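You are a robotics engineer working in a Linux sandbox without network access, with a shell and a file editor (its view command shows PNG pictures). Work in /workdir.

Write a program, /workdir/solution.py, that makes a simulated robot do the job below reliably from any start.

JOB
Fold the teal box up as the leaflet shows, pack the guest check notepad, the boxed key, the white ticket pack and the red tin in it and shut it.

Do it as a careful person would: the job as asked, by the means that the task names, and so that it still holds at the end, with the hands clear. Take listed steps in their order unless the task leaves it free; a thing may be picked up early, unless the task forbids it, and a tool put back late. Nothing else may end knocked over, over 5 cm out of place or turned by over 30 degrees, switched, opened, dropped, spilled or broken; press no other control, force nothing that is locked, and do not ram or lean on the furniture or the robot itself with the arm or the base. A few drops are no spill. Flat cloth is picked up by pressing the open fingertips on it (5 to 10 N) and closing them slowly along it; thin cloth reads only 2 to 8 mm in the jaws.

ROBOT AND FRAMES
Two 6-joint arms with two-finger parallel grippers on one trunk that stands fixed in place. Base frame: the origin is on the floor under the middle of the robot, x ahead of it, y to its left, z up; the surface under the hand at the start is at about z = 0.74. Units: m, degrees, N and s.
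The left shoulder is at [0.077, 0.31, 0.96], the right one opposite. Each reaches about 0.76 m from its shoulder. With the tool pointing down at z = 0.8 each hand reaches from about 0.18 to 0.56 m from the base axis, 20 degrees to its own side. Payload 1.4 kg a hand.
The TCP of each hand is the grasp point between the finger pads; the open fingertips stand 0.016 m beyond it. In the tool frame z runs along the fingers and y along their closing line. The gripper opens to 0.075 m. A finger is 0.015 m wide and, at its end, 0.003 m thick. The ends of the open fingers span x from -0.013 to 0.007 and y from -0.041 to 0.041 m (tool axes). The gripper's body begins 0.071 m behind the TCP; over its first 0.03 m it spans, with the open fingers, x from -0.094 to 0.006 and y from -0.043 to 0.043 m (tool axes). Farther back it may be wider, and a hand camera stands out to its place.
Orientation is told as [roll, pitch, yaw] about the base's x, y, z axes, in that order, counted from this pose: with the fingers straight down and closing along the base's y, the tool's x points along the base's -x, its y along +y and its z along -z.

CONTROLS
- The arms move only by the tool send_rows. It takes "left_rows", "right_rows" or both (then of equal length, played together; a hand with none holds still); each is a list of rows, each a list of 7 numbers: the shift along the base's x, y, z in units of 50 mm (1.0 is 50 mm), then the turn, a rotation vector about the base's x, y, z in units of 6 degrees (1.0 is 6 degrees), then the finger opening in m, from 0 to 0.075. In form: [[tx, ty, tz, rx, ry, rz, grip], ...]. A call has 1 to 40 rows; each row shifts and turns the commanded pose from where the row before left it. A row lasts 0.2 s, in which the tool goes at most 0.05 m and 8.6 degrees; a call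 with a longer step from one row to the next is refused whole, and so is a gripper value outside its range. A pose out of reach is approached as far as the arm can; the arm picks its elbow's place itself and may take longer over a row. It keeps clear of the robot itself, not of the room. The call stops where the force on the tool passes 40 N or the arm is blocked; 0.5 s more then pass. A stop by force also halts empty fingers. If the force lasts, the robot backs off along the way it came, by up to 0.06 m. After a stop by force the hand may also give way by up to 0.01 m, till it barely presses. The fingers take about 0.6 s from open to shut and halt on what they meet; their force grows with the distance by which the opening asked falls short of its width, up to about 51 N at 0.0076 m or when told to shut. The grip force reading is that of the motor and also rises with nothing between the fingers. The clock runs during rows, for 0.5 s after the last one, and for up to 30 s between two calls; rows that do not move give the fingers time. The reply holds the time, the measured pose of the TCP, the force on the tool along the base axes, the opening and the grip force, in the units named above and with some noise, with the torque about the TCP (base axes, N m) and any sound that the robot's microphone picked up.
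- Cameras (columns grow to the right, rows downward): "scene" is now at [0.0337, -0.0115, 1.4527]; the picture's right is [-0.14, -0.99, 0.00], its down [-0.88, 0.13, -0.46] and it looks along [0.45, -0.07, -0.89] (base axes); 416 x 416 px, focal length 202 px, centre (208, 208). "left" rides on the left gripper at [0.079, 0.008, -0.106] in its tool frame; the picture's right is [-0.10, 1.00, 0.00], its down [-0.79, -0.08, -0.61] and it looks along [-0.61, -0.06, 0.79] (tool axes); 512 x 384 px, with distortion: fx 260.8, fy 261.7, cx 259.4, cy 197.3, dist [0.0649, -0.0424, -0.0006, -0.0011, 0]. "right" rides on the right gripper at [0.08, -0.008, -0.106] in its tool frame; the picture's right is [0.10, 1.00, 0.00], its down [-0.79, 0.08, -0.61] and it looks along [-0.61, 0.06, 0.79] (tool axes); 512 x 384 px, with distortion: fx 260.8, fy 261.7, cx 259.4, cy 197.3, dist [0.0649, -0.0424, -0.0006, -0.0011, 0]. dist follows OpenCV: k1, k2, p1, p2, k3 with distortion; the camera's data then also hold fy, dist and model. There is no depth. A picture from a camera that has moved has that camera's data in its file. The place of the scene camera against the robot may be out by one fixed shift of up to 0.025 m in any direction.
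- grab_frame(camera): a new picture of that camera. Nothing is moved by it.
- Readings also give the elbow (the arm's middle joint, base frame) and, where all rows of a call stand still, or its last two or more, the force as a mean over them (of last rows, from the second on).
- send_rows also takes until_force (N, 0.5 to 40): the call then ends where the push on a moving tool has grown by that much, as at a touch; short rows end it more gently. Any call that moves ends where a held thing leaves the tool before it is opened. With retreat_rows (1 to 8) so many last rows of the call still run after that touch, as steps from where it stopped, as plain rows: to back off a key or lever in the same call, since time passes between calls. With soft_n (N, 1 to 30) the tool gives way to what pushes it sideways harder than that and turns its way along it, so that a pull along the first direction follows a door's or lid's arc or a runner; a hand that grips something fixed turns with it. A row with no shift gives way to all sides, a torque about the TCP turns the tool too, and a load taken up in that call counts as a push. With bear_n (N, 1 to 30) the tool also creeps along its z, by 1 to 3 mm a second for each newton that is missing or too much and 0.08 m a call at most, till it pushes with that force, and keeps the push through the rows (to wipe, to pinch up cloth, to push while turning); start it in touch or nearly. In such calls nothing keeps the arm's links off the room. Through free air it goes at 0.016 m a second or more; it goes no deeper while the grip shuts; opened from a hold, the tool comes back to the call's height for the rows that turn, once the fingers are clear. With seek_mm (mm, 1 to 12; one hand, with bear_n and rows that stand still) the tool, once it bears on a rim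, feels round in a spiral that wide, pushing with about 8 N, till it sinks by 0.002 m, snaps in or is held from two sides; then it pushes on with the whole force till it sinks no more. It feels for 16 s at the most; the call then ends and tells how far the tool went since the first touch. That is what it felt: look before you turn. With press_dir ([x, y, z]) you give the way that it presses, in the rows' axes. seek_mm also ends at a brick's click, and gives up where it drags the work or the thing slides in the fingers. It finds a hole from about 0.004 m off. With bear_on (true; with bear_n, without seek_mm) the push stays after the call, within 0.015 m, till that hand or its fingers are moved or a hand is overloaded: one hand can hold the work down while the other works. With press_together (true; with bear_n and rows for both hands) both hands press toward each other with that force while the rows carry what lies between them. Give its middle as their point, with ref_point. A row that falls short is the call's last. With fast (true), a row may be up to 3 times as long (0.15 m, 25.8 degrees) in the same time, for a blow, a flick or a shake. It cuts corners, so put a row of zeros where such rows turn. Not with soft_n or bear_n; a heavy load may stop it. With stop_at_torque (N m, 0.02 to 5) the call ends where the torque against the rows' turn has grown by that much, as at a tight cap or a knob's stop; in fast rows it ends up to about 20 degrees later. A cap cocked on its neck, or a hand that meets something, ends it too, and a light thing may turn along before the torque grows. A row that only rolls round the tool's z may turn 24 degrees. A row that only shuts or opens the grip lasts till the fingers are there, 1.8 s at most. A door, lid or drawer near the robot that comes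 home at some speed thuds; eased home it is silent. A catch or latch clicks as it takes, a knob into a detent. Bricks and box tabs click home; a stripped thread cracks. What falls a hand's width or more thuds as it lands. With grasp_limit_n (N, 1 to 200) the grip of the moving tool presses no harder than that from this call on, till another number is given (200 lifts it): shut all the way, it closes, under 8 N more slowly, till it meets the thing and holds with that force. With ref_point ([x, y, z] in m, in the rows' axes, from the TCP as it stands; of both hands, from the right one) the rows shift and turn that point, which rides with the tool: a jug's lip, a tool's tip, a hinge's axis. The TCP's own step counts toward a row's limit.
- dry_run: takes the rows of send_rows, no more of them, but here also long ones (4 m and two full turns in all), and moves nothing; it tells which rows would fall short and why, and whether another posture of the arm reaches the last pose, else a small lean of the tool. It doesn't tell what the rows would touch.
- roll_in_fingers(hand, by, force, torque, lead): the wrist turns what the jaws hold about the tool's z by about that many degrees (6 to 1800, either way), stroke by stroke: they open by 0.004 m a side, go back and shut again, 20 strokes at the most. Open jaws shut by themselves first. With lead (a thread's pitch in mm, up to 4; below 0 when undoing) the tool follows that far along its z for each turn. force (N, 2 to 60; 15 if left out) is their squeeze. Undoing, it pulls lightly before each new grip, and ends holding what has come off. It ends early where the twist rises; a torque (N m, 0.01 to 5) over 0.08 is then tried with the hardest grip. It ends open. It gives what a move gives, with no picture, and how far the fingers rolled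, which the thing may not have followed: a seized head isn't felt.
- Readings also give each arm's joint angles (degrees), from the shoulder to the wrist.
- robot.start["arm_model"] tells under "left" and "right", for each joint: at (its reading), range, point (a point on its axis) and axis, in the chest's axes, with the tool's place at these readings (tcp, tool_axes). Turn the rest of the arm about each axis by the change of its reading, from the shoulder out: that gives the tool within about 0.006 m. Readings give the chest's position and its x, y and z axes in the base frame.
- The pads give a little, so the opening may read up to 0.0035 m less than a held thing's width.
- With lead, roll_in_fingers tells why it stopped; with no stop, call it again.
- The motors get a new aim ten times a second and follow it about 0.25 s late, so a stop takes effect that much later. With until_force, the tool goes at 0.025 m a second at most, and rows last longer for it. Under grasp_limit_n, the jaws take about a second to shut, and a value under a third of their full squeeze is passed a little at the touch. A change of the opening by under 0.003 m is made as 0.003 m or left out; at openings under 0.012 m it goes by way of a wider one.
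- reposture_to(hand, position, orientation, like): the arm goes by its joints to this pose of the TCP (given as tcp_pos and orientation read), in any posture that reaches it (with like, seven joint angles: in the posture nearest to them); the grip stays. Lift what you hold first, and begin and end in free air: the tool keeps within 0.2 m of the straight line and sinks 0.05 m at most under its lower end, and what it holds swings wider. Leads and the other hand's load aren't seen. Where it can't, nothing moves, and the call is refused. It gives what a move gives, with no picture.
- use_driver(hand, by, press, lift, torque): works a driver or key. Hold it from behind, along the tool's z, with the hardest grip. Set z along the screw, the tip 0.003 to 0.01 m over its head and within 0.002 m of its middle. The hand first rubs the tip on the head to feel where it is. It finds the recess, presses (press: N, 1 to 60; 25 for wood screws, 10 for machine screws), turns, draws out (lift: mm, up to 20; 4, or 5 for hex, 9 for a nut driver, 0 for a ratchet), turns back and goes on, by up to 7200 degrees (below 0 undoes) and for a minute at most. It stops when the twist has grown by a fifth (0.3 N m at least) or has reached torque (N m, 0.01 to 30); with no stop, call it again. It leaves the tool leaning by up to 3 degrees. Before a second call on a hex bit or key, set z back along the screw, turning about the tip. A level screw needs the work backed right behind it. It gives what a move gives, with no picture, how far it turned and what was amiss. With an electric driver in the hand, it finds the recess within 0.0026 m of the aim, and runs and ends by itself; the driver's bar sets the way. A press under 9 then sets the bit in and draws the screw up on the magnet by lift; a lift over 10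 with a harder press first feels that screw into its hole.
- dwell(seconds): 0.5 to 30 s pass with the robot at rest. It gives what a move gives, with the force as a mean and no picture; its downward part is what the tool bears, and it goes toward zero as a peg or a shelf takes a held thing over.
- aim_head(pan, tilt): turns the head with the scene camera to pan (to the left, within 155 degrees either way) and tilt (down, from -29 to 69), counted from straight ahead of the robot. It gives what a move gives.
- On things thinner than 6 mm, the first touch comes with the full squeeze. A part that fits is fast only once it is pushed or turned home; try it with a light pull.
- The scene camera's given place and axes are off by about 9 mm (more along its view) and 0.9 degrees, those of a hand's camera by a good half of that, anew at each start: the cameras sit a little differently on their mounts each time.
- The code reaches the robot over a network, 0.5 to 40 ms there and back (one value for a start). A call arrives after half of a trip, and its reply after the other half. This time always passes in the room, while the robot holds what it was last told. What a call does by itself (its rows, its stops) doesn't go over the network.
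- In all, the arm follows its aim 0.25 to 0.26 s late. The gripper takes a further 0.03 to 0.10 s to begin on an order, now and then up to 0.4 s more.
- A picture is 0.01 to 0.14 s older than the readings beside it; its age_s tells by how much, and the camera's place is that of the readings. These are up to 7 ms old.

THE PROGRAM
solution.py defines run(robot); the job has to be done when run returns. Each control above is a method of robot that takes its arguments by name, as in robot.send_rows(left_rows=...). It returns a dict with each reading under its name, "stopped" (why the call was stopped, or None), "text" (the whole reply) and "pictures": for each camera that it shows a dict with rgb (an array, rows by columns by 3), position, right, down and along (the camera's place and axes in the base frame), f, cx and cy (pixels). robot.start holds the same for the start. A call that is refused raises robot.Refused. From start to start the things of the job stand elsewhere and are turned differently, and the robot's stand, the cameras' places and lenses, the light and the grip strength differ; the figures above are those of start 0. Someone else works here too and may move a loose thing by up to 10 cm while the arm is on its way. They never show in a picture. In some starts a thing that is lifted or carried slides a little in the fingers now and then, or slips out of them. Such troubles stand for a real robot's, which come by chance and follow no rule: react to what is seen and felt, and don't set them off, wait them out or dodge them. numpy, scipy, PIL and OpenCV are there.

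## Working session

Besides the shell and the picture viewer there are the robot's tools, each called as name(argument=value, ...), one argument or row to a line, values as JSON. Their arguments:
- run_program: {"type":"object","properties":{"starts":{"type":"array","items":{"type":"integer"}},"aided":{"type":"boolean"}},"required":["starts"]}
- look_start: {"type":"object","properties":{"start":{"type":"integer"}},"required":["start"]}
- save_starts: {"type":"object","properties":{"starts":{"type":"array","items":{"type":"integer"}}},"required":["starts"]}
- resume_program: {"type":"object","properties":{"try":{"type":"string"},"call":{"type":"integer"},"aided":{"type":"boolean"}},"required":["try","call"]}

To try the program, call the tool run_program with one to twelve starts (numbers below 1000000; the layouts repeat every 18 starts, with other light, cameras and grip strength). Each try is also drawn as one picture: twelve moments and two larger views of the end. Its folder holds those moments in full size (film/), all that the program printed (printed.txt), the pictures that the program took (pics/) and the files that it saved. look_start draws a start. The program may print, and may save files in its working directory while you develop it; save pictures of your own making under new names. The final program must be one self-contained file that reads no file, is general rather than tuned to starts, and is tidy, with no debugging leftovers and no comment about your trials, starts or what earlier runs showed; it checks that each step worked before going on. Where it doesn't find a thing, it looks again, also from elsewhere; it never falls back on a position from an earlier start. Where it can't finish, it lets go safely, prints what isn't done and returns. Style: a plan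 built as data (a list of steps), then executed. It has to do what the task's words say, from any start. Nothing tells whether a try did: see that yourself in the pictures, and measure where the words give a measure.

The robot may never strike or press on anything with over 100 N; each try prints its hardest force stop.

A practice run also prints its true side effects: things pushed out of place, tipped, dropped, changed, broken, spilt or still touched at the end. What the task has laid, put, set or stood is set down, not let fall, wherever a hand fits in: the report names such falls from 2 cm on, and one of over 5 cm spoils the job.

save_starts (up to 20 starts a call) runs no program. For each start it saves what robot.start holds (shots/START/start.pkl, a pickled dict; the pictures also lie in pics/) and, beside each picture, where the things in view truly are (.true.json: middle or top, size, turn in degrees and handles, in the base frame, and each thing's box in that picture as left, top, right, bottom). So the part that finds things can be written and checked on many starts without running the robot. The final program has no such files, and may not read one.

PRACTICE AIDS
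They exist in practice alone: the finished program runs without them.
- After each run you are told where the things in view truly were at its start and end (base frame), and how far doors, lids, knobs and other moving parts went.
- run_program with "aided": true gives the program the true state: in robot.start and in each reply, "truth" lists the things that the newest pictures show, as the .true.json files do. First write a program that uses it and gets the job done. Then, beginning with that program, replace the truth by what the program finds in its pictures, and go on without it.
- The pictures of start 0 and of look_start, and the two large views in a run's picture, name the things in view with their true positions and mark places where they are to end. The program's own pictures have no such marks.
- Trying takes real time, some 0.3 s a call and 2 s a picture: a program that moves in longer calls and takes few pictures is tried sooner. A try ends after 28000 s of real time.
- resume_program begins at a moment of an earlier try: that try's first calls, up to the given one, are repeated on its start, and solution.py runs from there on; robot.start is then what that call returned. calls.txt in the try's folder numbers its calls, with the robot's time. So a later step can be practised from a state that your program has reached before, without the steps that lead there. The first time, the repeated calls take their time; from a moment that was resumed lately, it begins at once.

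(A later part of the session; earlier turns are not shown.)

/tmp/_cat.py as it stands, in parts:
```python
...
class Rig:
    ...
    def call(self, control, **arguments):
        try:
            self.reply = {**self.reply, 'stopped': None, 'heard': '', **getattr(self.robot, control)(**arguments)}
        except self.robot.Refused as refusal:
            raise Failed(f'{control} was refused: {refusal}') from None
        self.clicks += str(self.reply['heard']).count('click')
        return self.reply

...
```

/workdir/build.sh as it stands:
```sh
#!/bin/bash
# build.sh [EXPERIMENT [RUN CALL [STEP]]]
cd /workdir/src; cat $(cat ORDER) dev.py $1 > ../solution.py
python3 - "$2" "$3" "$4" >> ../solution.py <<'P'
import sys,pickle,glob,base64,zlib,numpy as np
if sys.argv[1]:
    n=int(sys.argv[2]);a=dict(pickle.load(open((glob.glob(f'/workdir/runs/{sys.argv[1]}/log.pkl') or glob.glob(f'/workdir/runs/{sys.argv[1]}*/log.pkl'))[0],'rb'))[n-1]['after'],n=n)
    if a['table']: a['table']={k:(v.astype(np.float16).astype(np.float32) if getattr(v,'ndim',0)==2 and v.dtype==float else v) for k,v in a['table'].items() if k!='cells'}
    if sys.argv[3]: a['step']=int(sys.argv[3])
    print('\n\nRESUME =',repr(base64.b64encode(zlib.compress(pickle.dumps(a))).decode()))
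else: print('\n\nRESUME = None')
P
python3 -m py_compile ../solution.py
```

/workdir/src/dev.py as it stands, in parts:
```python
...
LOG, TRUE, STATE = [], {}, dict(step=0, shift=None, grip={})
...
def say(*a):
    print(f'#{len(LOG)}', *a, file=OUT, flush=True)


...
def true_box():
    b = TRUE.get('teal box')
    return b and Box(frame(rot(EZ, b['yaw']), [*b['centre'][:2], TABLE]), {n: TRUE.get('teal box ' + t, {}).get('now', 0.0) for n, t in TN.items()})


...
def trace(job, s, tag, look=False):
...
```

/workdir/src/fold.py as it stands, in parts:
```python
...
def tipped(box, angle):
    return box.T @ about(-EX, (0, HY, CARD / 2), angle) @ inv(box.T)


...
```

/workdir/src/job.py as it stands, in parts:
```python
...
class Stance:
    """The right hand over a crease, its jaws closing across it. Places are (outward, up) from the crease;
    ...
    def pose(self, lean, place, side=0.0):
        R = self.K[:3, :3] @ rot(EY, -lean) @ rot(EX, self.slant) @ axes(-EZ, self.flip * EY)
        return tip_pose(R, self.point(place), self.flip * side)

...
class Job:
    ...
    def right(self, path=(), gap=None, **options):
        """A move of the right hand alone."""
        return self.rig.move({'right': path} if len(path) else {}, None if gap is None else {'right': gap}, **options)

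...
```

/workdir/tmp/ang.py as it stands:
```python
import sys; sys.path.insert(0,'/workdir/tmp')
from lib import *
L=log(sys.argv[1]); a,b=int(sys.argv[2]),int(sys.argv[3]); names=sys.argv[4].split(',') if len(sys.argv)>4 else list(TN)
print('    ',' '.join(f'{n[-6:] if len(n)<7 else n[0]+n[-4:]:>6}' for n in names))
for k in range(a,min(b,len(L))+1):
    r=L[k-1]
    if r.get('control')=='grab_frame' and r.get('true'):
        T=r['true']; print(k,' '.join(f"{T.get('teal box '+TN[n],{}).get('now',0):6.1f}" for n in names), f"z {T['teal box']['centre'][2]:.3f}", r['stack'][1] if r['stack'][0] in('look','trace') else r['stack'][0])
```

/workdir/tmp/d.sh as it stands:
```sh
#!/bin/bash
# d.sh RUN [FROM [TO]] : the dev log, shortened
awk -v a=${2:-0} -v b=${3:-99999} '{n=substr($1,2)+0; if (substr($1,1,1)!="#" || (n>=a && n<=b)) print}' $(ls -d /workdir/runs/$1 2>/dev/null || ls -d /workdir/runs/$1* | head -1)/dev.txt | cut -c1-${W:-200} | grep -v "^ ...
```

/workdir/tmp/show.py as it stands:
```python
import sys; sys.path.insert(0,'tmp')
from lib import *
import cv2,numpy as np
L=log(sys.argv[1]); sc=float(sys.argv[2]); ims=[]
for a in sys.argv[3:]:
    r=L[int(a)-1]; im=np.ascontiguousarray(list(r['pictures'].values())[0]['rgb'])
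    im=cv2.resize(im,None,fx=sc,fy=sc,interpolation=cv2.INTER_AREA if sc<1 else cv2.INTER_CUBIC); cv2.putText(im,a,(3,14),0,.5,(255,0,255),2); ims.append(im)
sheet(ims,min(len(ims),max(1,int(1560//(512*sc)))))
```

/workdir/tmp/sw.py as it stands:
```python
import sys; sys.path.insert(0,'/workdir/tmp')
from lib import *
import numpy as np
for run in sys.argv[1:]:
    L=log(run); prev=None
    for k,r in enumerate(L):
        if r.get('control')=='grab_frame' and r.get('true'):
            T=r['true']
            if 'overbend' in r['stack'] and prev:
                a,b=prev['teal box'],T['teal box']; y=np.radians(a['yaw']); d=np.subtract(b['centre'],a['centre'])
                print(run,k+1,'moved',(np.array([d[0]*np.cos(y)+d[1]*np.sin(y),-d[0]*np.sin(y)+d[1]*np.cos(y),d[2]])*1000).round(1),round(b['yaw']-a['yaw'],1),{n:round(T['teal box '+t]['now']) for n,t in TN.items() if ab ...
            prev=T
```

```bash
cd /workdir; for s in 20 23 25 27 30 33; do echo == $s; grep -h "pinned\|swept\|gauge\|overbend" runs/068_start$s/dev.txt | cut -c1-170; done; python3 tmp/sw.py 068_start{20,27}
```

```text
== 20
#121    side+ pinned [-42   1  33   0] lean -0.1 gap 74.9 0.1 F [ 2  0 17] 0.65 
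#123    side+ swept [-38   4 -25  14] lean 38.6 gap 17.0 3.0 F [ 3 -1  6] -0.18 side+:143 front ear+:-5 back ear+:-5 (0.431,-0.261,23)
#125    side+ swept [-40   2 -26  13] lean 38.4 gap 17.0 2.9 F [1 0 9] -0.14 side+:146 front ear+:-11 back ear+:-11 (0.430,-0.261,23)
#130   gauge side+ 86 score 44 true 87
#193    side- pinned [-37  -1  38   1] lean 1.0 gap 74.9 0.1 F [-1  1 15] 0.70 
#194   ! stop ['overbend', 'fold_panel', 'fold_side'] stopped in row 10 (right hand): the held thing left the tool; the commanded pose is now the measured one []
#197    side- swept [-34   2 -21  13] lean 39.6 gap 16.8 0.0 F [-1  4 12] 0.02 side-:125 (0.429,-0.245,46)
#200    side- swept [-34   2 -24  10] lean 39.5 gap 12.5 0.0 F [ 2  1 12] 0.00 side-:133 (0.429,-0.245,46)
#205   gauge side- 80 score 14 true 74
== 23
#133    side- pinned [-42  -1  33   0] lean 0.8 gap 74.9 0.1 F [ 0  1 16] 0.82 
#135    side- swept [-40   5 -28  15] lean 38.9 gap 15.6 3.1 F [2 0 7] -0.13 side-:144 front ear-:-6 back ear-:-7 (0.379,-0.202,-167)
#137    side- swept [-41   4 -29  14] lean 38.8 gap 15.6 3.4 F [3 0 6] -0.11 side-:146 front ear-:-10 back ear-:-11 (0.379,-0.202,-166)
#142   gauge side- 84 score 34 true 86
== 25
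#130    side+ pinned [-42   1  33   1] lean -0.1 gap 74.9 0.1 F [-1 -1 19] 0.64 
#132    side+ swept [-35   3 -21  14] lean 38.9 gap 17.4 2.5 F [1 0 8] -0.20 side+:142 front ear+:-6 back ear+:-6 (0.469,-0.292,-18)
#134    side+ swept [-35   3 -22  14] lean 38.8 gap 17.4 2.6 F [1 0 9] -0.16 side+:143 front ear+:-10 back ear+:-10 (0.469,-0.292,-18)
#139   gauge side+ 82 score 37 true 85
#248    side- pinned [-38   0  37   1] lean 0.9 gap 74.9 0.1 F [-1 -2 15] 0.62 
#249   ! stop ['overbend', 'fold_panel', 'fold_side'] stopped in row 11 (right hand): the held thing left the tool; the commanded pose is now the measured one []
#252    side- swept [-30   2 -17  13] lean 40.6 gap 17.2 0.2 F [ 7 -3 14] 0.04 side-:129 (0.459,-0.333,45)
#255    side- swept [-29   2 -20  10] lean 40.3 gap 11.7 2.6 F [ 2  0 12] -0.18 side-:142 front ear-:-8 back ear-:-8 (0.459,-0.333,45)
#260   gauge side- 80 score 27 true 82
#665    wing- pinned [-31  -1  44   1] lean 1.6 gap 74.9 0.1 F [ 2 -1 17] 0.66 
#667    wing- swept [-28   2 -15  13] lean 39.8 gap 17.2 0.0 F [ 3  0 11] -0.04 wing-:142 back ear+:86 (0.535,-0.397,41)
#670    wing- swept [-27   2 -18   9] lean 40.1 gap 11.4 1.3 F [ 2  1 10] -0.13 wing-:154 back ear+:86 (0.535,-0.397,41)
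#675   gauge wing- 80 score 14 true 91
#726    wing+ pinned [-36   1  39   0] lean -0.1 gap 74.9 0.1 F [ 2 -1 17] 0.64 
#728    wing+ swept [-37   1 -24  11] lean 37.3 gap 16.6 0.1 F [ 3  0 12] -0.07 wing-:91 wing+:145 back ear+:85 (0.540,-0.396,41)
#731    wing+ swept [-36   1 -27   8] lean 37.5 gap 12.0 7.8 F [ 1  1 11] -0.29 wing-:91 wing+:154 back ear+:85 (0.540,-0.396,41)
#736   gauge wing+ 90 score 17 true 92
== 27
#93    side- pinned [-38   0  37   1] lean 0.9 gap 74.7 0.0 F [ 0 -1 19] 0.69 
#94   ! stop ['overbend', 'fold_panel', 'fold_side'] stopped in row 10 (right hand): the held thing left the tool; the commanded pose is now the measured one []
#97    side- swept [-32   2 -20  12] lean 40.0 gap 16.4 0.0 F [-2  2 16] -0.04 side-:123 (0.492,-0.316,40)
#100    side- swept [-32   2 -22  10] lean 39.9 gap 12.8 0.1 F [ 1  1 16] -0.04 side-:127 (0.492,-0.316,40)
#105   gauge side- 76 score 9 true 72
#109    side- pinned [-38   0  37   1] lean 0.9 gap 74.9 0.0 F [ 1  0 17] 0.71 
#110   ! stop ['overbend', 'fold_panel', 'fold_side'] stopped in row 10 (right hand): the held thing left the tool; the commanded pose is now the measured one []
#113    side- swept [-33   1 -20  12] lean 39.8 gap 16.6 0.2 F [-1  2 18] -0.01 side-:125 (0.499,-0.305,42)
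#116    side- swept [-33   1 -23  10] lean 39.8 gap 12.6 0.0 F [ 2  0 17] -0.02 side-:130 (0.499,-0.305,42)
#121   gauge side- 78 score -5 true 76
#198    side+ pinned [-43  -1  31  -1] lean -0.2 gap 74.7 0.1 F [-1  1 18] 0.71 
#200    side+ swept [-38   3 -24  14] lean 38.9 gap 17.6 3.1 F [ 2 -1  7] -0.14 side-:75 side+:143 front ear+:-6 back ear+:-6 (0.450,-0.317,22)
#202    side+ swept [-39   2 -25  13] lean 38.6 gap 17.6 3.0 F [2 1 7] -0.17 side-:75 side+:146 front ear+:-12 back ear+:-12 (0.450,-0.317,22)
#207   gauge side+ 86 score 36 true 87
== 30
#124    side+ pinned [-40  -1  35  -1] lean 0.1 gap 74.8 0.1 F [ 0 -1 15] 0.57 
#125   ! stop ['overbend', 'fold_panel', 'fold_side'] stopped in row 10 (right hand): the held thing left the tool; the commanded pose is now the measured one []
#128    side+ swept [-40   1 -26  11] lean 37.7 gap 16.8 0.1 F [ 0  0 13] 0.00 side+:125 (0.320,-0.272,-11)
#131    side+ swept [-39   0 -29   8] lean 37.8 gap 13.0 0.1 F [ 2 -1 12] -0.09 side+:129 (0.320,-0.272,-11)
#136   gauge side+ 74 score 60 true 73
#140    side+ pinned [-40  -1  35  -1] lean 0.1 gap 74.8 0.0 F [-1  0 16] 0.58 
#142    side+ swept [-38   1 -26  11] lean 38.1 gap 15.4 4.6 F [ 2  0 11] -0.21 side+:147 front ear+:-12 back ear+:-12 (0.320,-0.271,-11)
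#144    side+ swept [-39   0 -27  10] lean 37.8 gap 15.4 3.1 F [ 3 -1 10] -0.22 side+:149 front ear+:-28 back ear+:-28 (0.319,-0.271,-11)
#149   gauge side+ 88 score 27 true 89
#253    side- pinned [-36  -2  38   0] lean 1.2 gap 74.2 0.1 F [ 1  0 18] 0.74 
#255    side- swept [-27   0 -14  12] lean 41.7 gap 16.9 0.0 F [ 4  0 12] -0.13 side-:134 front ear+:-10 back ear+:-10 (0.436,-0.300,18)
#258    side- swept [-25   1 -16   9] lean 42.0 gap 11.5 4.1 F [ 2  0 11] -0.19 side-:144 front ear-:-14 back ear-:-14 front ear+:-10 back ear+:-10 (0.436,-0.300,18)
#263   gauge side- 84 score 2 true 86
#513    wing- pinned [-32   0  43   0] lean 0.6 gap 74.7 0.0 F [-1 -1 17] 0.62 
#515    wing- swept [-31   1 -18  11] lean 38.0 gap 16.1 0.0 F [ 1  1 15] -0.02 wing-:144 (0.300,-0.270,-25)
#518    wing- swept [-29   1 -20   8] lean 38.6 gap 11.5 7.9 F [ 2  1 15] -0.20 wing-:152 (0.300,-0.270,-25)
#523   gauge wing- 90 score 12 true 90
#575    wing+ pinned [-36  -1  39   0] lean 0.5 gap 74.8 0.0 F [ 0 -1 17] 0.63 
#577    wing+ swept [-35   0 -23  10] lean 37.6 gap 16.1 0.1 F [ 2  0 17] -0.04 wing+:151 (0.299,-0.267,-25)
#580    wing+ swept [-34   0 -25   8] lean 38.0 gap 12.0 5.7 F [ 2  1 15] -0.19 wing+:157 (0.298,-0.267,-25)
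#585   gauge wing+ 90 score 14 true 94
== 33
#108    side+ pinned [-40   1  35   1] lean 0.1 gap 74.9 0.1 F [ 1  0 19] 0.64 
#110    side+ swept [-36   2 -24  12] lean 38.7 gap 16.4 4.5 F [ 2  0 12] -0.28 side+:148 front ear+:-14 back ear+:-14 (0.393,-0.182,-18)
#112    side+ swept [-37   1 -25  11] lean 38.7 gap 16.1 3.5 F [ 3  0 14] -0.28 side+:150 front ear+:-28 back ear+:-28 (0.393,-0.182,-18)
#117   gauge side+ 88 score 21 true 89
#165    side- pinned [-39   0  36   1] lean 0.9 gap 74.9 0.0 F [-1  0 18] 0.76 
#166   ! stop ['overbend', 'fold_panel', 'fold_side'] stopped in row 10 (right hand): the held thing left the tool; the commanded pose is now the measured one []
#169    side- swept [-32   2 -19  13] lean 40.1 gap 17.2 0.1 F [ 3  1 13] 0.02 side-:128 front ear+:-11 back ear+:-11 (0.415,-0.209,-25)
#172    side- swept [-30   2 -20  11] lean 40.3 gap 13.3 0.1 F [ 1  0 13] -0.04 side-:132 front ear+:-11 back ear+:-11 (0.415,-0.210,-25)
#177   gauge side- 76 score 9 true 77
#181    side- pinned [-37  -1  38   1] lean 1.3 gap 74.9 0.0 F [-1 -1 18] 0.78 
#183    side- swept [-30   3 -18  13] lean 40.4 gap 15.6 4.1 F [ 2 -1 11] -0.19 side-:144 front ear-:-13 back ear-:-13 front ear+:-11 back ear+:-11 (0.414,-0.208,-25)
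#185    side- swept [-30   3 -18  13] lean 40.4 gap 15.3 3.1 F [ 1 -1 11] -0.15 side-:145 front ear-:-15 back ear-:-15 front ear+:-11 back ear+:-11 (0.414,-0.208,-25)
#190   gauge side- 80 score 7 true 86
#454    wing- pinned [-34   1  40   1] lean 0.4 gap 74.6 0.1 F [ 1  1 18] 0.80 
#456    wing- swept [-37   2 -24  12] lean 36.9 gap 15.9 0.0 F [ 1 -1 20] 0.10 wing-:151 (0.355,-0.259,-20)
#459    wing- swept [-36   2 -27  10] lean 37.5 gap 12.2 6.3 F [ 1 -1 20] -0.10 wing-:157 (0.355,-0.259,-20)
#464   gauge wing- 86 score 2 true 94
#528    wing+ pinned [-35   1  40   1] lean -0.0 gap 74.9 0.1 F [ 1  0 18] 0.65 
#530    wing+ swept [-33   1 -20  11] lean 37.7 gap 16.1 0.1 F [ 1 -1 15] -0.04 wing-:93 wing+:149 (0.350,-0.277,-5)
#533    wing+ swept [-32   1 -23   8] lean 37.9 gap 12.2 5.0 F [ 1  0 14] -0.23 wing-:93 wing+:155 (0.349,-0.277,-5)
#538   gauge wing+ 90 score 12 true 93
068_start20 123 moved [0. 0. 0.] 0.0 {'side+': 143, 'front ear+': -5, 'back ear+': -5}
068_start20 125 moved [-0.9  0.4  0. ] 0.0 {'side+': 146, 'front ear+': -11, 'back ear+': -11}
068_start20 197 moved [13.9  6.1  0. ] 2.0 {'side-': 125}
068_start20 200 moved [0. 0. 0.] 0.0 {'side-': 133}
068_start27 97 moved [12.1  5.8  0. ] 2.0 {'side-': 123}
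068_start27 100 moved [0. 0. 0.] 0.0 {'side-': 127}
068_start27 113 moved [10.3  4.4  0. ] 2.0 {'side-': 125}
068_start27 116 moved [0. 0. 0.] 0.0 {'side-': 130}
068_start27 200 moved [-1.9  0.7  0. ] 0.0 {'side+': 143, 'front ear+': -6, 'back ear+': -6}
068_start27 202 moved [0. 0. 0.] 0.0 {'side+': 146, 'front ear+': -12, 'back ear+': -12}
```

```bash
cd /workdir; W=190 tmp/d.sh 068_start30 636 690;  python3 tmp/ang.py 068_start30 650 685 back,lid,top,inner,"back ear-","back ear+",side-,side+
```

```text
#636   see right (0.298,-0.265,-25) shares [0.64]  err [ 1 -1  1] 
#644   see right (0.359,-0.301,39) shares [0.7]  err [1 0 0] 
#644  arrange fold_back (0.359,-0.301,39) worth 11.7 best 11.7 (0.360,-0.300,40) gain -0.0
#644  choose the front wall right front along 0.000 slant 0 flip -1 cost 3.3 room 30 merit 8.7
#647   see right (0.359,-0.300,40) shares [0.75]  err [1 0 0] 
#651    front tipping [-27  73 -22  75] lean 17.5 gap 5.8 54.3 F [1 1 2] 0.24 back:14 (0.348,-0.295,39)
#653    front tipping [-59 110 -55 113] lean 36.2 gap 5.8 54.1 F [2 1 2] 0.24 back:34 (0.341,-0.286,39)
#655    front tipping [-99 135 -96 140] lean 54.9 gap 5.8 53.9 F [-1  0  2] 0.19 back:54 (0.332,-0.271,39)
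#657    front tipping [-146  148 -144  153] lean 74.3 gap 5.8 53.7 F [2 1 1] 0.10 back:74 (0.317,-0.255,38)
#659    front tipped [-146  148 -144  153] lean 74.3 gap 5.8 54.2 F [-1 -1  2] 0.11 back:74 (0.317,-0.255,38)
#661    front back [-5 35  1 35] lean 0.8 gap 5.8 54.3 F [-1 -1  0] 0.04 back:5 (0.356,-0.301,39)
#664    front heel 0 [-9 32  6 32] lean -0.1 gap 14.9 0.0 F [-2 -2  1] 0.01 back:6 (0.356,-0.301,39)
#666    front heel 0 [-8 24  7 24] lean 0.0 gap 14.9 0.0 F [1 0 0] 0.01 back:4 (0.357,-0.301,39)
#670    front heel 8 [-4 23  2 23] lean 0.3 gap 6.5 6.4 F [ 1  1 10] 0.08 back:4 (0.358,-0.303,39)
#672    front heel 15 [-4 21  2 21] lean 0.3 gap 6.5 5.9 F [-1 -1 16] 0.00 back:4 (0.358,-0.303,39)
#674    front heel 28 [-6 18  1 18] lean -0.3 gap 6.5 6.5 F [ 0  0 27] -0.07 back:4 (0.358,-0.303,39)
#676    front heel 30 [-9 15 -2 15] lean -1.0 gap 6.5 6.3 F [ 5 -1 28] -0.11 back:4 (0.358,-0.303,39)
#681   see right (0.355,-0.296,40) shares [0.55, 0.69] [141, 194] err [1 2 1] back:27>3/4
#681 FAILED the back wall did not come up
#685   see (0.356,-0.298,40) shares [0.75]  err [0 0 1] 
#685  choose the front wall right front along 0.000 slant 0 flip -1 cost 3.3 room 30 merit 8.1
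#688   see right (0.357,-0.298,40) shares [0.74]  err [ 1 -1  1] 
       back    lid    top  inner  bear-  bear+  side-  side+
651   14.3    1.8   87.8   92.7   89.2   88.2   89.1   89.6 z 0.764 fold_back
653   34.0    0.8   87.9   92.5   89.2   88.2   89.2   89.6 z 0.785 fold_back
655   53.5    0.3   87.9   92.6   89.2   88.2   89.2   89.6 z 0.801 fold_back
657   73.5    0.1   87.7   92.8   89.2   88.8   89.2   89.6 z 0.813 fold_back
659   73.6    0.0   87.7   92.8   89.2   88.8   89.2   89.5 z 0.813 fold_back
661    5.0   -3.1   87.0   93.5   89.2   88.4   89.2   89.5 z 0.742 fold_back
664    5.6   -3.1   85.7   93.6   89.2   88.4   89.2   89.5 z 0.742 press_ridge
666    4.5   -3.1   85.7   93.6   89.2   88.4   89.2   89.5 z 0.741 press_ridge
670    4.3   -3.0   85.6   94.8   89.1   88.3   89.2   89.5 z 0.741 press_ridge
672    4.3   -3.0   85.6   94.8   89.1   88.3   89.2   89.5 z 0.741 press_ridge
674    3.9   -3.0   88.8   91.7   89.1   88.3   89.2   89.5 z 0.741 press_ridge
676    3.9   -3.0   88.8   91.7   89.1   88.3   89.2   89.5 z 0.741 press_ridge
680    4.0   -2.9   88.2   91.0   89.1   88.3   89.2   89.5 z 0.741 observe
681    4.0   -2.9   88.2   91.0   89.1   88.3   89.2   89.5 z 0.741 observe
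685    4.0   -2.9   88.2   91.0   89.1   88.3   89.2   89.5 z 0.741 observe
```

```bash
cd /workdir; W=190 tmp/d.sh 068_start33 585 702 | grep -v "heel"
```

```text
#585   see right (0.375,-0.261,45) shares [0.61]  err [ 2 -1  1] wing-:85>85/93
#589    front tipping [-28  78 -22  80] lean 17.5 gap 6.0 50.7 F [0 1 0] 0.12 back:12 lid:4 wing-:93 (0.367,-0.252,45)
#591    front tipping [-59 113 -54 116] lean 36.3 gap 6.0 51.1 F [1 0 1] 0.16 back:32 wing-:93 (0.359,-0.244,45)
#593    front tipping [-100  137  -96  142] lean 54.9 gap 6.0 50.9 F [-1  1  1] 0.18 back:52 wing-:93 (0.348,-0.230,45)
#595    front tipping [-146  148 -144  154] lean 74.2 gap 6.0 50.9 F [ 1 -1  1] 0.10 back:73 wing-:93 (0.332,-0.218,44)
#597    front tipped [-146  148 -144  154] lean 74.2 gap 6.0 50.8 F [ 1 -1  2] 0.13 back:73 wing-:93 (0.332,-0.218,44)
#599    front back [-6 37  0 37] lean 0.6 gap 6.0 50.6 F [-1  0  1] -0.06 back:5 wing-:93 (0.373,-0.259,45)
#619   see right (0.374,-0.253,45) shares [0.61, 0.61] [171, 172] err [1 0 1] back:27>5/4
#619 STEP 12 lay the box ready for packing t=934
#619  arrange lay_ready (0.374,-0.253,45) worth -101.2 best 12.0 (0.373,-0.240,35) gain 112.9
#619  slide right side- along 0.000 slant 0 flip -1 cost 0.0 room 99 (0.374,-0.253,45) -> (0.373,-0.240,35)
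#622   see right (0.375,-0.254,45) shares [0.47]  err [ 1 -1  1] back:27>27/4
#630   see right (0.373,-0.240,37) shares [0.41]  err [ 0 -3  2] back:27>27/4
#630   see right (0.373,-0.240,37) shares [0.41]  err [ 0 -3  2] back:27>27/4
#630 FAILED the box does not look as it should
#634   see (0.370,-0.238,36) shares [0.43]  err [-2  0  1] back:27>27/4
#634 STEP 13 pack the guest check notepad t=958
#635   spot guest check notepad scene (0.345,0.236,0) 1.38 (0.334,-0.340,66) -0.14 true (0.345,0.239,-1) z 0.740
#636   see (0.370,-0.238,36) shares [0.43]  err [-2  0  1] back:27>27/4
#636  carry guest check notepad left 0 cost 0.0 room 99 merit 34.2 (0.345,0.236,0) -> (0.418,0.040,-60)
#638   spot guest check notepad left (0.342,0.238,-2) 1.34 (0.365,-0.294,124) 0.25 true (0.345,0.239,-1) z 0.740
#648   spot guest check notepad left (0.415,0.035,118) 1.44 (0.386,-0.150,156) 0.54 true (0.416,0.037,-60) z 0.740
#648  carry guest check notepad right 0 cost 0.0 room 99 merit 12.0 (0.415,0.035,118) -> (0.351,-0.211,-144)
#651   spot guest check notepad right (0.418,0.035,120) 1.53 (0.386,-0.150,28) 0.54 true (0.416,0.037,-60) z 0.740
#661   spot guest check notepad right (0.310,-0.204,126) 0.29 (0.350,-0.211,36) 1.56 true (0.349,-0.211,36) z 0.742
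#661 STEP 14 pack the boxed key t=1005
#663   spot boxed key scene (0.492,0.208,152) 1.63 (0.356,-0.199,36) 0.08 true (0.497,0.211,-30) z 0.740
#664   see (0.369,-0.239,36) shares [0.41]  err [-3  0  1] back:27>27/4 back ear+:91>90/78
#664   see (0.369,-0.239,36) shares [0.41]  err [-3  0  1] back:27>27/4 back ear+:91>90/78
#664 FAILED the box does not look as it should
#665   see (0.369,-0.239,36) shares [0.42]  err [-3  1  1] back:27>27/4 back ear+:91>91/78
#665   see (0.369,-0.239,36) shares [0.42]  err [-3  1  1] back:27>27/4 back ear+:91>91/78
#665 FAILED the box does not look as it should
#666   see (0.369,-0.239,36) shares [0.42]  err [-3  0  1] back:27>27/4 back ear+:91>91/78
#667   spot boxed key scene (0.492,0.208,152) 1.63 (0.357,-0.198,36) 0.12 true (0.497,0.211,-30) z 0.740
#668   see (0.370,-0.239,36) shares [0.41]  err [-3  0  1] back:27>27/4 back ear+:91>91/78
#668   see (0.370,-0.239,36) shares [0.41]  err [-3  0  1] back:27>27/4 back ear+:91>91/78
#668 FAILED the box does not look as it should
#669   see (0.369,-0.239,36) shares [0.42]  err [-3  0  1] back:27>27/4 back ear+:91>91/78
#670   spot boxed key scene (0.492,0.208,152) 1.64 (0.357,-0.198,36) 0.13 true (0.497,0.211,-30) z 0.740
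#671   see (0.370,-0.239,36) shares [0.42]  err [-3  0  1] back:27>27/4 back ear+:91>91/78
#671  carry boxed key left 0 cost 0.0 room 99 merit 34.3 (0.492,0.208,152) -> (0.418,0.040,120)
#673   spot boxed key left (0.493,0.213,148) 1.42 (0.442,-0.215,26) 0.43 true (0.497,0.211,-30) z 0.740
#683   spot boxed key left (0.416,0.037,122) 1.45 (0.383,-0.153,40) 0.53 true (0.418,0.035,-58) z 0.740
#683  carry boxed key right 0 cost 0.0 room 99 merit 12.0 (0.416,0.037,122) -> (0.384,-0.259,-144)
#686   spot boxed key right (0.418,0.038,122) 1.53 (0.397,-0.143,50) 0.51 true (0.418,0.035,-58) z 0.740
#696   spot boxed key right (0.266,-0.271,128) 0.24 (0.386,-0.260,36) 1.23 true (0.386,-0.257,36) z 0.742
#696 STEP 15 pack the white ticket pack t=1061
#698   spot white ticket pack scene (0.618,0.144,2) 1.35 (0.329,-0.221,42) 0.54 true (0.619,0.143,-179) z 0.740
#699   see (0.369,-0.239,36) shares [0.41]  err [-3  1  1] back:27>27/4 back ear+:91>91/78
#699   see (0.369,-0.239,36) shares [0.41]  err [-3  1  1] back:27>27/4 back ear+:91>91/78
#699 FAILED the box does not look as it should
#700   see (0.369,-0.239,36) shares [0.41]  err [-3  1  0] back:27>27/4 back ear+:91>91/78
#700   see (0.369,-0.239,36) shares [0.41]  err [-3  1  0] back:27>27/4 back ear+:91>91/78
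#700 FAILED the box does not look as it should
#701   see (0.369,-0.239,36) shares [0.42]  err [-3  1  1] back:27>27/4 back ear+:91>91/78
#701   see (0.369,-0.239,36) shares [0.42]  err [-3  1  1] back:27>27/4 back ear+:91>91/78
#701 FAILED the box does not look as it should
#702   see (0.369,-0.239,36) shares [0.41]  err [-3  1  1] back:27>27/4 back ear+:91>91/78
#702   see (0.369,-0.239,36) shares [0.41]  err [-3  1  1] back:27>27/4 back ear+:91>91/78
#702 FAILED the box does not look as it should
#702 STOPPED the box does not look as it should
#702 END t=1064 None
```

```bash
cd /workdir; grep -h "tipp\|front back\|back:" runs/068_start25/dev.txt | cut -c1-170 | head -14; grep -h "tipp\|front back" runs/059_start0/dev.txt | cut -c1-170; python3 tmp/show.py 068_start30 1 659 661 680;
```

```text
#801    front tipping [-24  76 -19  78] lean 17.2 gap 5.7 58.1 F [1 1 0] 0.13 back:12 lid:4 wing-:91 back ear+:84 (0.417,-0.369,42)
#803    front tipping [-56 114 -52 117] lean 36.3 gap 5.7 57.8 F [2 2 1] 0.29 lid:4 wing-:91 back ear+:85 (0.410,-0.360,42)
#805    front tipping [-98 138 -95 143] lean 55.3 gap 5.7 57.7 F [ 1 -1  1] 0.11 back:53 wing-:91 (0.399,-0.346,42)
#807    front tipping [-144  151 -142  156] lean 74.0 gap 5.7 58.0 F [0 0 0] 0.07 back:69 wing-:91 (0.389,-0.327,42)
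#809    front tipped [-144  150 -143  156] lean 74.0 gap 5.7 58.0 F [ 0 -1  0] 0.10 back:70 wing-:91 (0.389,-0.327,42)
#811    front back [ 1 38  6 38] lean 0.5 gap 5.7 57.9 F [-1 -1  0] -0.06 wing-:91 back ear+:86 (0.427,-0.377,42)
#831   see right (0.426,-0.371,42) shares [0.58, 0.47] [147, 88] err [2 2 0] back:27>25/26 wing-:80>80/91
#971    front pushed [-41 116  34 123] lean 5.2 gap 74.9 0.1 F [-1 -1  1] 0.06 back:23 lid:-3 wing-:90 back ear+:85 (0.414,-0.333,42)
#975    front tuck [-41 114  12 115] lean 0.4 gap 53.0 0.0 F [-1  0  0] -0.01 back:13 lid:-3 wing-:90 back ear+:85 (0.473,-0.330,71)
#977    front tuck [-44 113   9 105] lean -9.1 gap 53.0 0.1 F [ 0  0 -1] 0.04 back:13 lid:-3 wing-:90 back ear+:85 (0.473,-0.330,71)
#979    front tuck [-47 111   0  94] lean -19.6 gap 50.2 0.0 F [-1 -1 -1] 0.02 back:13 lid:-3 wing-:90 back ear+:85 (0.473,-0.330,71)
#981    front tuck [-50 109 -15  93] lean -25.2 gap 39.0 0.1 F [-1  0  1] 0.00 back:13 lid:-3 wing-:90 back ear+:85 (0.474,-0.330,71)
#983    front tuck [-53 105 -23  90] lean -26.5 gap 33.0 0.0 F [1 0 0] -0.01 back:13 lid:-3 wing-:90 back ear+:85 (0.474,-0.330,71)
#985    front tuck [-45  91 -17  74] lean -30.0 gap 33.0 0.0 F [-1  0  0] 0.02 back:13 lid:-3 wing-:90 back ear+:85 (0.474,-0.330,71)
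#427    front tipping [-28  81 -22  83] lean 19.2 gap 5.9 51.7 F [0 0 1] 0.19 back:14 lid:4 front ear-:90 front ear+:90 (0.493,-0.332,35)
#429    front tipping [-64 130 -59 134] lean 40.8 gap 6.2 51.4 F [1 0 5] 0.71 back:21 lid:16 front ear-:90 front ear+:90 (0.485,-0.318,36)
#431    front tipping [-115  148 -112  153] lean 62.8 gap 5.9 51.3 F [-1  0  1] 0.13 top:84 inner:97 back:56 lid:5 front ear-:90 back ear-:88 front ear+:90 back ear+:88 (
#433    front tipping [-170  150 -169  156] lean 84.4 gap 5.9 51.2 F [0 1 2] 0.12 top:83 inner:97 back:81 lid:4 front ear-:90 back ear-:89 front ear+:90 back ear+:89 (0.4
#435    front tipped [-170  150 -169  156] lean 84.4 gap 5.9 51.4 F [0 0 3] 0.08 top:83 inner:97 back:81 lid:4 front ear-:90 back ear-:89 front ear+:90 back ear+:89 (0.46
#437    front back [ 1 38  7 38] lean 0.3 gap 5.9 51.0 F [-1 -1  0] -0.06 top:83 inner:98 lid:4 front ear-:90 front ear+:90 (0.502,-0.341,35)
```

View /workdir/tmp/a.png

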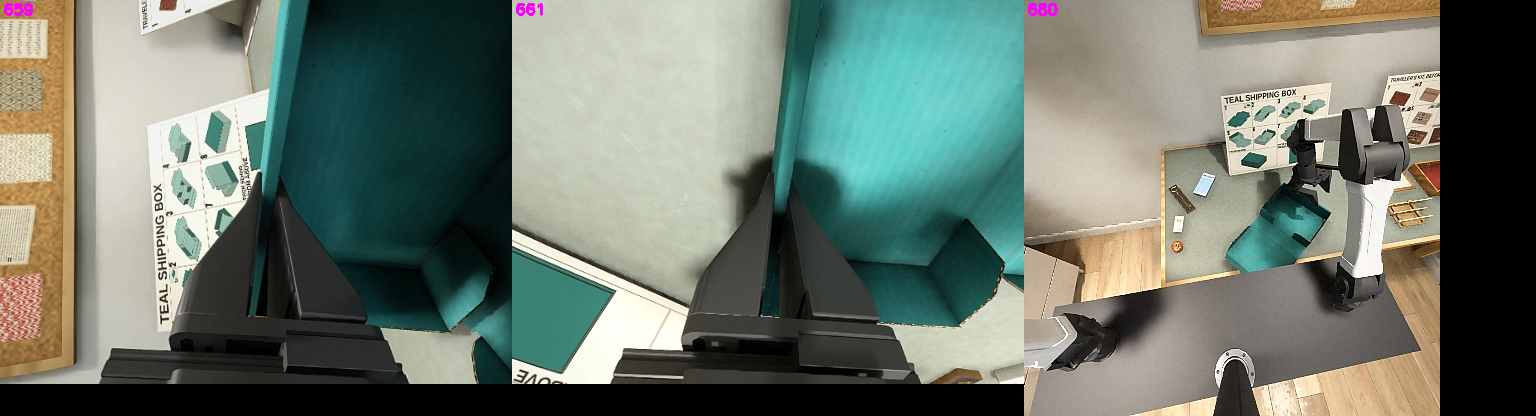

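```bash
cd /workdir; cat > src/e_a.py <<'E'


def main(job):
    rig = job.rig
    s = Stance(job.box, 'front', 0, 0, -1)
    T = tipped(job.box, -75) @ rig.pose('right')
    T = s.pose(0, (-.002, .032))
    for angle in (68, 60, 52, 44, 36, 28, 20, 12, 6, 0):
        job.right([tipped(job.box, angle) @ T], step=.02, rest=1)
        rig.call('grab_frame', camera='scene')
        trace(job, s, f'ret {angle}', True)
        t = true_box()
        say(t.angles['back'], t.angles['lid'], TRUE['teal box']['centre'])
E
./build.sh e_a.py 068_start30 659
```

```text
(no output)
```

resume_program(
  try="068_start30",
  call=659,
  aided=true,
)

```text
start 30: the program ran to its end; ended at 1037 s after 30 calls; force stops 0; side effects: order box front is still touched; order box inner is still touched; picture: runs/069_start30/film.png
truly, at the start (base frame, m): teal box middle [0.342, -0.277, 0.741], turned -9.0 degrees; guest check notepad middle [0.563, 0.017, 0.748], turned -119.0 degrees; teal box inside top [0.342, -0.276, 0.742], turned -9.0 degrees; boxed key middle [0.247, 0.076, 0.748], turned -99.0 degrees; white ticket pack middle [0.398, 0.131, 0.748], turned 80.0 degrees; red tin middle [0.239, -0.055, 0.75], turned -145.0 degrees; teal box left lid wing middle [0.259, -0.056, 0.741], turned to -0.0 degrees (shut 90.0, open 0.0); teal box back wall middle [0.359, -0.177, 0.741], turned to -0.0 degrees (shut 90.0, open 0.0); teal box right side middle [0.469, -0.299, 0.741], turned to -0.0 degrees (shut 90.0, open 0.0); teal box lid flap middle [0.391, 0.014, 0.741], turned to 0.0 degrees (shut 90.0, open 0.0); teal box right back ear middle [0.485, -0.198, 0.741], turned to 0.0 degrees (shut 90.0, open 0.0); teal box front wall middle [0.325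, -0.378, 0.741], turned to -0.0 degrees (shut 90.0, open 0.0); teal box lid middle [0.375, -0.079, 0.741], turned to 0.0 degrees (shut 90.0, open 0.0); teal box left side middle [0.215, -0.256, 0.741], turned to 0.0 degrees (shut 90.0, open 0.0); teal box wall top middle [0.32, -0.408, 0.741], turned to -0.0 degrees (shut 90.0, open 0.0); teal box left back ear middle [0.232, -0.156, 0.741], turned to 0.0 degrees (shut 90.0, open 0.0)
truly, at the end (base frame, m): teal box middle [0.36, -0.297, 0.741], turned 40.0 degrees; guest check notepad middle [0.563, 0.017, 0.748], turned -119.0 degrees; teal box inside top [0.359, -0.296, 0.742], turned 40.0 degrees; boxed key middle [0.515, 0.117, 0.748], turned 29.0 degrees; white ticket pack middle [0.398, 0.131, 0.748], turned 80.0 degrees; red tin middle [0.314, 0.141, 0.748], turned 43.0 degrees; teal box wall top middle [0.406, -0.352, 0.797], turned to 87.1 degrees (shut 90.0, open 0.0); teal box inner wall middle [0.405, -0.35, 0.77], turned to 93.4 degrees (shut 90.0, open 0.0); teal box front wall middle [0.408, -0.354, 0.769], turned to 89.7 degrees (shut 90.0, open 0.0); teal box right front ear middle [0.462, -0.306, 0.769], turned to 89.6 degrees (shut 90.0, open 0.0); teal box right side middle [0.438, -0.232, 0.769], turned to 89.5 degrees (shut 90.0, open 0.0); teal box left side middle [0.282, -0.361, 0.769], turned to 89.2 degrees (shut 90.0, open 0.0); teal box right back ear middle [0.369, -0.194, 0.769], turned to 88.4 degrees (shut 90.0, open 0.0); teal box left back ear middle [0.258, -0.287, 0.769], turned to 89.2 degrees (shut 90.0, open 0.0); teal box back wall middle [0.295, -0.218, 0.743], turned to 4.4 degrees (shut 90.0, open 0.0); teal box lid middle [0.232, -0.142, 0.747], turned to -3.1 degrees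 (shut 90.0, open 0.0)
truly, parts that move: teal box left lid wing turns from 90 (shut) to 0 (open) degrees: -0 at the start, -0 to 151.9 on the way, 89.7 at the end; teal box back wall turns from 90 (shut) to 0 (open) degrees: -0 at the start, -0.5 to 73.6 on the way, 4.4 at the end; teal box right side turns from 90 (shut) to 0 (open) degrees: -0 at the start, -0 to 149.2 on the way, 89.5 at the end; teal box lid flap turns from 90 (shut) to 0 (open) degrees: 0 at the start, 0 to 105.1 on the way, 61 at the end; teal box right back ear turns from 90 (shut) to 0 (open) degrees: 0 at the start, -27.7 to 151.4 on the way, 88.4 at the end; teal box front wall turns from 90 (shut) to 0 (open) degrees: -0 at the start, -0.3 to 90.9 on the way, 89.7 at the end; teal box lid turns from 90 (shut) to 0 (open) degrees: 0 at the start, -3.1 to 1.3 on the way, -3.1 at the end; teal box left side turns from 90 (shut) to 0 (open) degrees: 0 at the start, 0 to 144.4 on the way, 89.2 at the end
```

```bash
cd /workdir; W=150 tmp/d.sh 069; W=190 tmp/d.sh 068_start23 60 250 | grep -v "planted\|choose"
```

```text
#662    front ret 68 [-127  147 -124  152] lean 68.1 gap 5.8 54.1 F [0 0 0] 0.02 back:66 (0.327,-0.262,39)
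#662 66.1 1.3 [0.33, -0.259, 0.811]
#665    front ret 60 [-107  141 -104  146] lean 60.1 gap 5.8 54.6 F [-1  0  0] 0.03 back:59 (0.332,-0.270,38)
#665 58.7 1.0 [0.335, -0.267, 0.806]
#668    front ret 52 [-87 133 -83 138] lean 52.3 gap 5.8 53.9 F [ 0  0 -1] 0.07 back:52 (0.339,-0.277,38)
#668 51.6 -0.0 [0.342, -0.274, 0.8]
#671    front ret 44 [-69 122 -64 126] lean 44.4 gap 5.8 54.2 F [-1  0 -1] 0.04 back:44 (0.343,-0.283,38)
#671 43.6 -0.0 [0.346, -0.28, 0.793]
#674    front ret 36 [-53 111 -48 115] lean 36.1 gap 5.8 53.4 F [0 0 0] 0.00 back:36 (0.347,-0.289,38)
#674 35.9 -0.0 [0.35, -0.286, 0.785]
#677    front ret 28 [-38  97 -33 100] lean 28.1 gap 5.8 53.7 F [-1 -2  1] -0.08  (0.350,-0.294,39)
#677 28.8 -0.6 [0.353, -0.291, 0.777]
#680    front ret 20 [-26  81 -21  83] lean 20.3 gap 5.8 54.3 F [-1 -3 -1] -0.06  (0.352,-0.296,38)
#680 23.3 -1.6 [0.355, -0.293, 0.767]
#683    front ret 12 [-15  63  -9  64] lean 12.3 gap 5.8 54.4 F [-2 -1  0] -0.08 back:16 (0.355,-0.299,39)
#683 16.4 -3.0 [0.358, -0.296, 0.757]
#686    front ret 6 [-9 49 -4 49] lean 6.3 gap 5.8 54.5 F [-1  0  1] -0.07 back:10 (0.357,-0.300,39)
#686 10.5 -3.1 [0.36, -0.297, 0.749]
#689    front ret 0 [-6 34  0 34] lean 0.4 gap 5.8 53.7 F [-2 -1  0] 0.03 back:4 (0.357,-0.300,39)
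#689 4.4 -3.1 [0.36, -0.297, 0.741]
#689 END t=1036 None
#66    side- pry | 1 -9 63 6 19 | 3 -8 60 6 19 | 11 -8 58 8 17 | 21 -1 13 0 12 [-1  2 11  6] lean 21.4 gap 12.9 0.1 F [-1  0 12] 0.23 side-:9 (0.406,-0.193,-169)
#70   see right (0.417,-0.193,-169) shares [0.55]  err [-9  2  0] side-:0>-0/9
#80    side- pry | 1 -12 66 7 19 | 4 -12 63 10 18 | 12 -7 54 4 14 | 23 -6 51 10 12 | 30 -7 51 11 11 [-7  2 37 28] lean 29.6 gap 51.1 10.6 F [ 2  0 11] 0.42 side-:41 (0.408,-0.194,-169)
#84   see right (0.420,-0.193,-170) shares [0.52, 0.61] [85, 83] err [-12   1   0] side-:13>15/15
#92    side- climbed [-7 43 -6 43] lean -1.9 gap 0.9 55.8 F [2 0 9] 0.24 side-:88 (0.406,-0.194,-169)
#95    side- held [-28  37 -27  38] lean 30.0 gap 0.9 56.4 F [-3  0  9] 0.09 side-:120 (0.407,-0.194,-168)
#101   see right (0.411,-0.195,-168) shares [0.56, 0.63, 0.55] [54, 83, 47] err [-1  1  0] side-:71>50/65
#101 FAILED the side- did not stay up
#104   ! stop ['travel', 'park', 'let_go'] stopped in row 7 (right hand): the force on the tool passed its limit at 40 N (the readings are from after the []
#107   see (0.413,-0.194,-168) shares [0.85]  err [0 1 0] side-:50>52/65
#110   see right (0.415,-0.195,-168) shares [0.65]  err [-2  2  0] side-:50>53/63
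#116    side- climbed [-16  34 -15  34] lean -0.0 gap 0.9 55.6 F [ 1  0 -1] 0.04 side-:89 (0.395,-0.197,-167)
#119    side- held [-34  26 -33  26] lean 31.1 gap 1.1 56.0 F [ 2 -1  3] -0.04 side-:121 (0.380,-0.199,-168)
#125   see right (0.384,-0.201,-168) shares [0.67, 0.68, 0.55] [103, 102, 59] err [0 1 0] side-:71>60/69
#133    side- pinned [-42  -1  33   0] lean 0.8 gap 74.9 0.1 F [ 0  1 16] 0.82 
#135    side- swept [-40   5 -28  15] lean 38.9 gap 15.6 3.1 F [2 0 7] -0.13 side-:144 front ear-:-6 back ear-:-7 (0.379,-0.202,-167)
#137    side- swept [-41   4 -29  14] lean 38.8 gap 15.6 3.4 F [3 0 6] -0.11 side-:146 front ear-:-10 back ear-:-11 (0.379,-0.202,-166)
#142   see right (0.380,-0.204,-166) shares [0.68]  err [-1  2  0] 
#142   gauge side- 84 score 34 true 86
#142 STEP 3 turn the box so that its lid is on the left t=219
#142  slide right side- along 0.000 slant 0 flip -1 cost 0.0 room 99 (0.380,-0.204,-166) -> (0.400,-0.160,90)
#145   see right (0.377,-0.201,-167) shares [0.72]  err [ 1 -2 -1] 
#154   see right (0.386,-0.157,90) shares [0.7]  err [ 0 -2  0] 
#154 STEP 4 fold up the other side t=241
#157   see right (0.386,-0.153,90) shares [0.62]  err [ 4 -2 -1] 
#170    side+ pry | 0 -1 59 9 18 | 3 -2 59 8 18 | 11 1 48 0 18 | 22 5 15 0 18 [ 5  3 18  8] lean 21.6 gap 14.6 0.0 F [-4  0 18] 0.30  (0.385,-0.150,91)
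#174   see right (0.387,-0.138,90) shares [0.57]  err [ 3 -3 -1] 
#187    side+ pry | 0 -0 58 8 18 | 3 -1 58 8 19 | 11 -0 56 7 19 | 21 9 2 0 16 [ 9  3 11  4] lean 21.4 gap 1.7 0.0 F [-3 -2 16] 0.09  (0.387,-0.133,92)
#191   see right (0.392,-0.125,91) shares [0.44]  err [ 5 -4 -1] 
#205    side+ pry | 1 4 55 9 18 | 3 3 55 8 18 | 11 3 52 10 19 | 23 2 52 8 20 | 29 2 52 7 16 [ 2  3 47 29] lean 29.4 gap 51.9 6.8 F [ 0 -1 16] 0.53 side+:36 (0.388,-0.127,92)
#209   see right (0.392,-0.119,92) shares [0.46, 0.46] [42, 41] err [ 6 -5  0] side+:13>14/12
#219    side+ climbed [ 4 52  5 52] lean -1.3 gap 0.9 55.9 F [ 0 -2  9] 0.25 side+:86 (0.390,-0.123,92)
#222    side+ held [-27  46 -27  46] lean 29.6 gap 0.9 55.8 F [-3  0  7] 0.08 side+:119 (0.389,-0.122,91)
#228   see right (0.401,-0.105,91) shares [0.29, 0.36, 0.27] [39, 28, -22] err [  5 -14  -1] side+:71>64/64
#228   see right (0.401,-0.105,91) shares [0.29, 0.36, 0.27] [39, 28, -22] err [  5 -14  -1] side+:71>64/64
#228 FAILED the box does not look as it should
#230   ! stop ['let_go', 'carry_out', 'steps']  ['right hand out of reach, approached as far as the arm can: row 5 (row 5: joint 4 at its end (1 is at the shoulder); short by 0.006 m and 0.0
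#233   see (0.389,-0.109,92) shares [0.7, 0.7, 0.6] [105, 107, 47] err [ 1 -1  0] side+:71>64/64
#236   see right (0.398,-0.105,91) shares [0.31, 0.4, 0.28] [44, 27, -18] err [  4 -10  -1] side+:71>64/64
#236   see right (0.398,-0.105,91) shares [0.31, 0.4, 0.28] [44, 27, -18] err [  4 -10  -1] side+:71>64/64
#236 FAILED the box does not look as it should
#240   see (0.389,-0.109,92) shares [0.7, 0.71, 0.61] [105, 108, 49] err [ 1 -1  0] side+:71>65/64
#243   see right (0.395,-0.105,91) shares [0.32, 0.37, 0.3] [45, 29, -15] err [ 5 -8 -1] side+:71>64/64
#243   see right (0.395,-0.105,91) shares [0.32, 0.37, 0.3] [45, 29, -15] err [ 5 -8 -1] side+:71>64/64
#243 FAILED the box does not look as it should
#247   see (0.389,-0.109,92) shares [0.7, 0.7, 0.61] [104, 109, 49] err [ 1 -1  0] side+:71>65/64
#250   see right (0.401,-0.104,91) shares [0.27, 0.36, 0.29] [38, 29, -16] err [  5 -13  -1] side+:71>64/64
#250   see right (0.401,-0.104,91) shares [0.27, 0.36, 0.29] [38, 29, -16] err [  5 -13  -1] side+:71>64/64
#250 FAILED the box does not look as it should
#250 STOPPED the box does not look as it should
#250 END t=385 1, the hardest at 40 N
```

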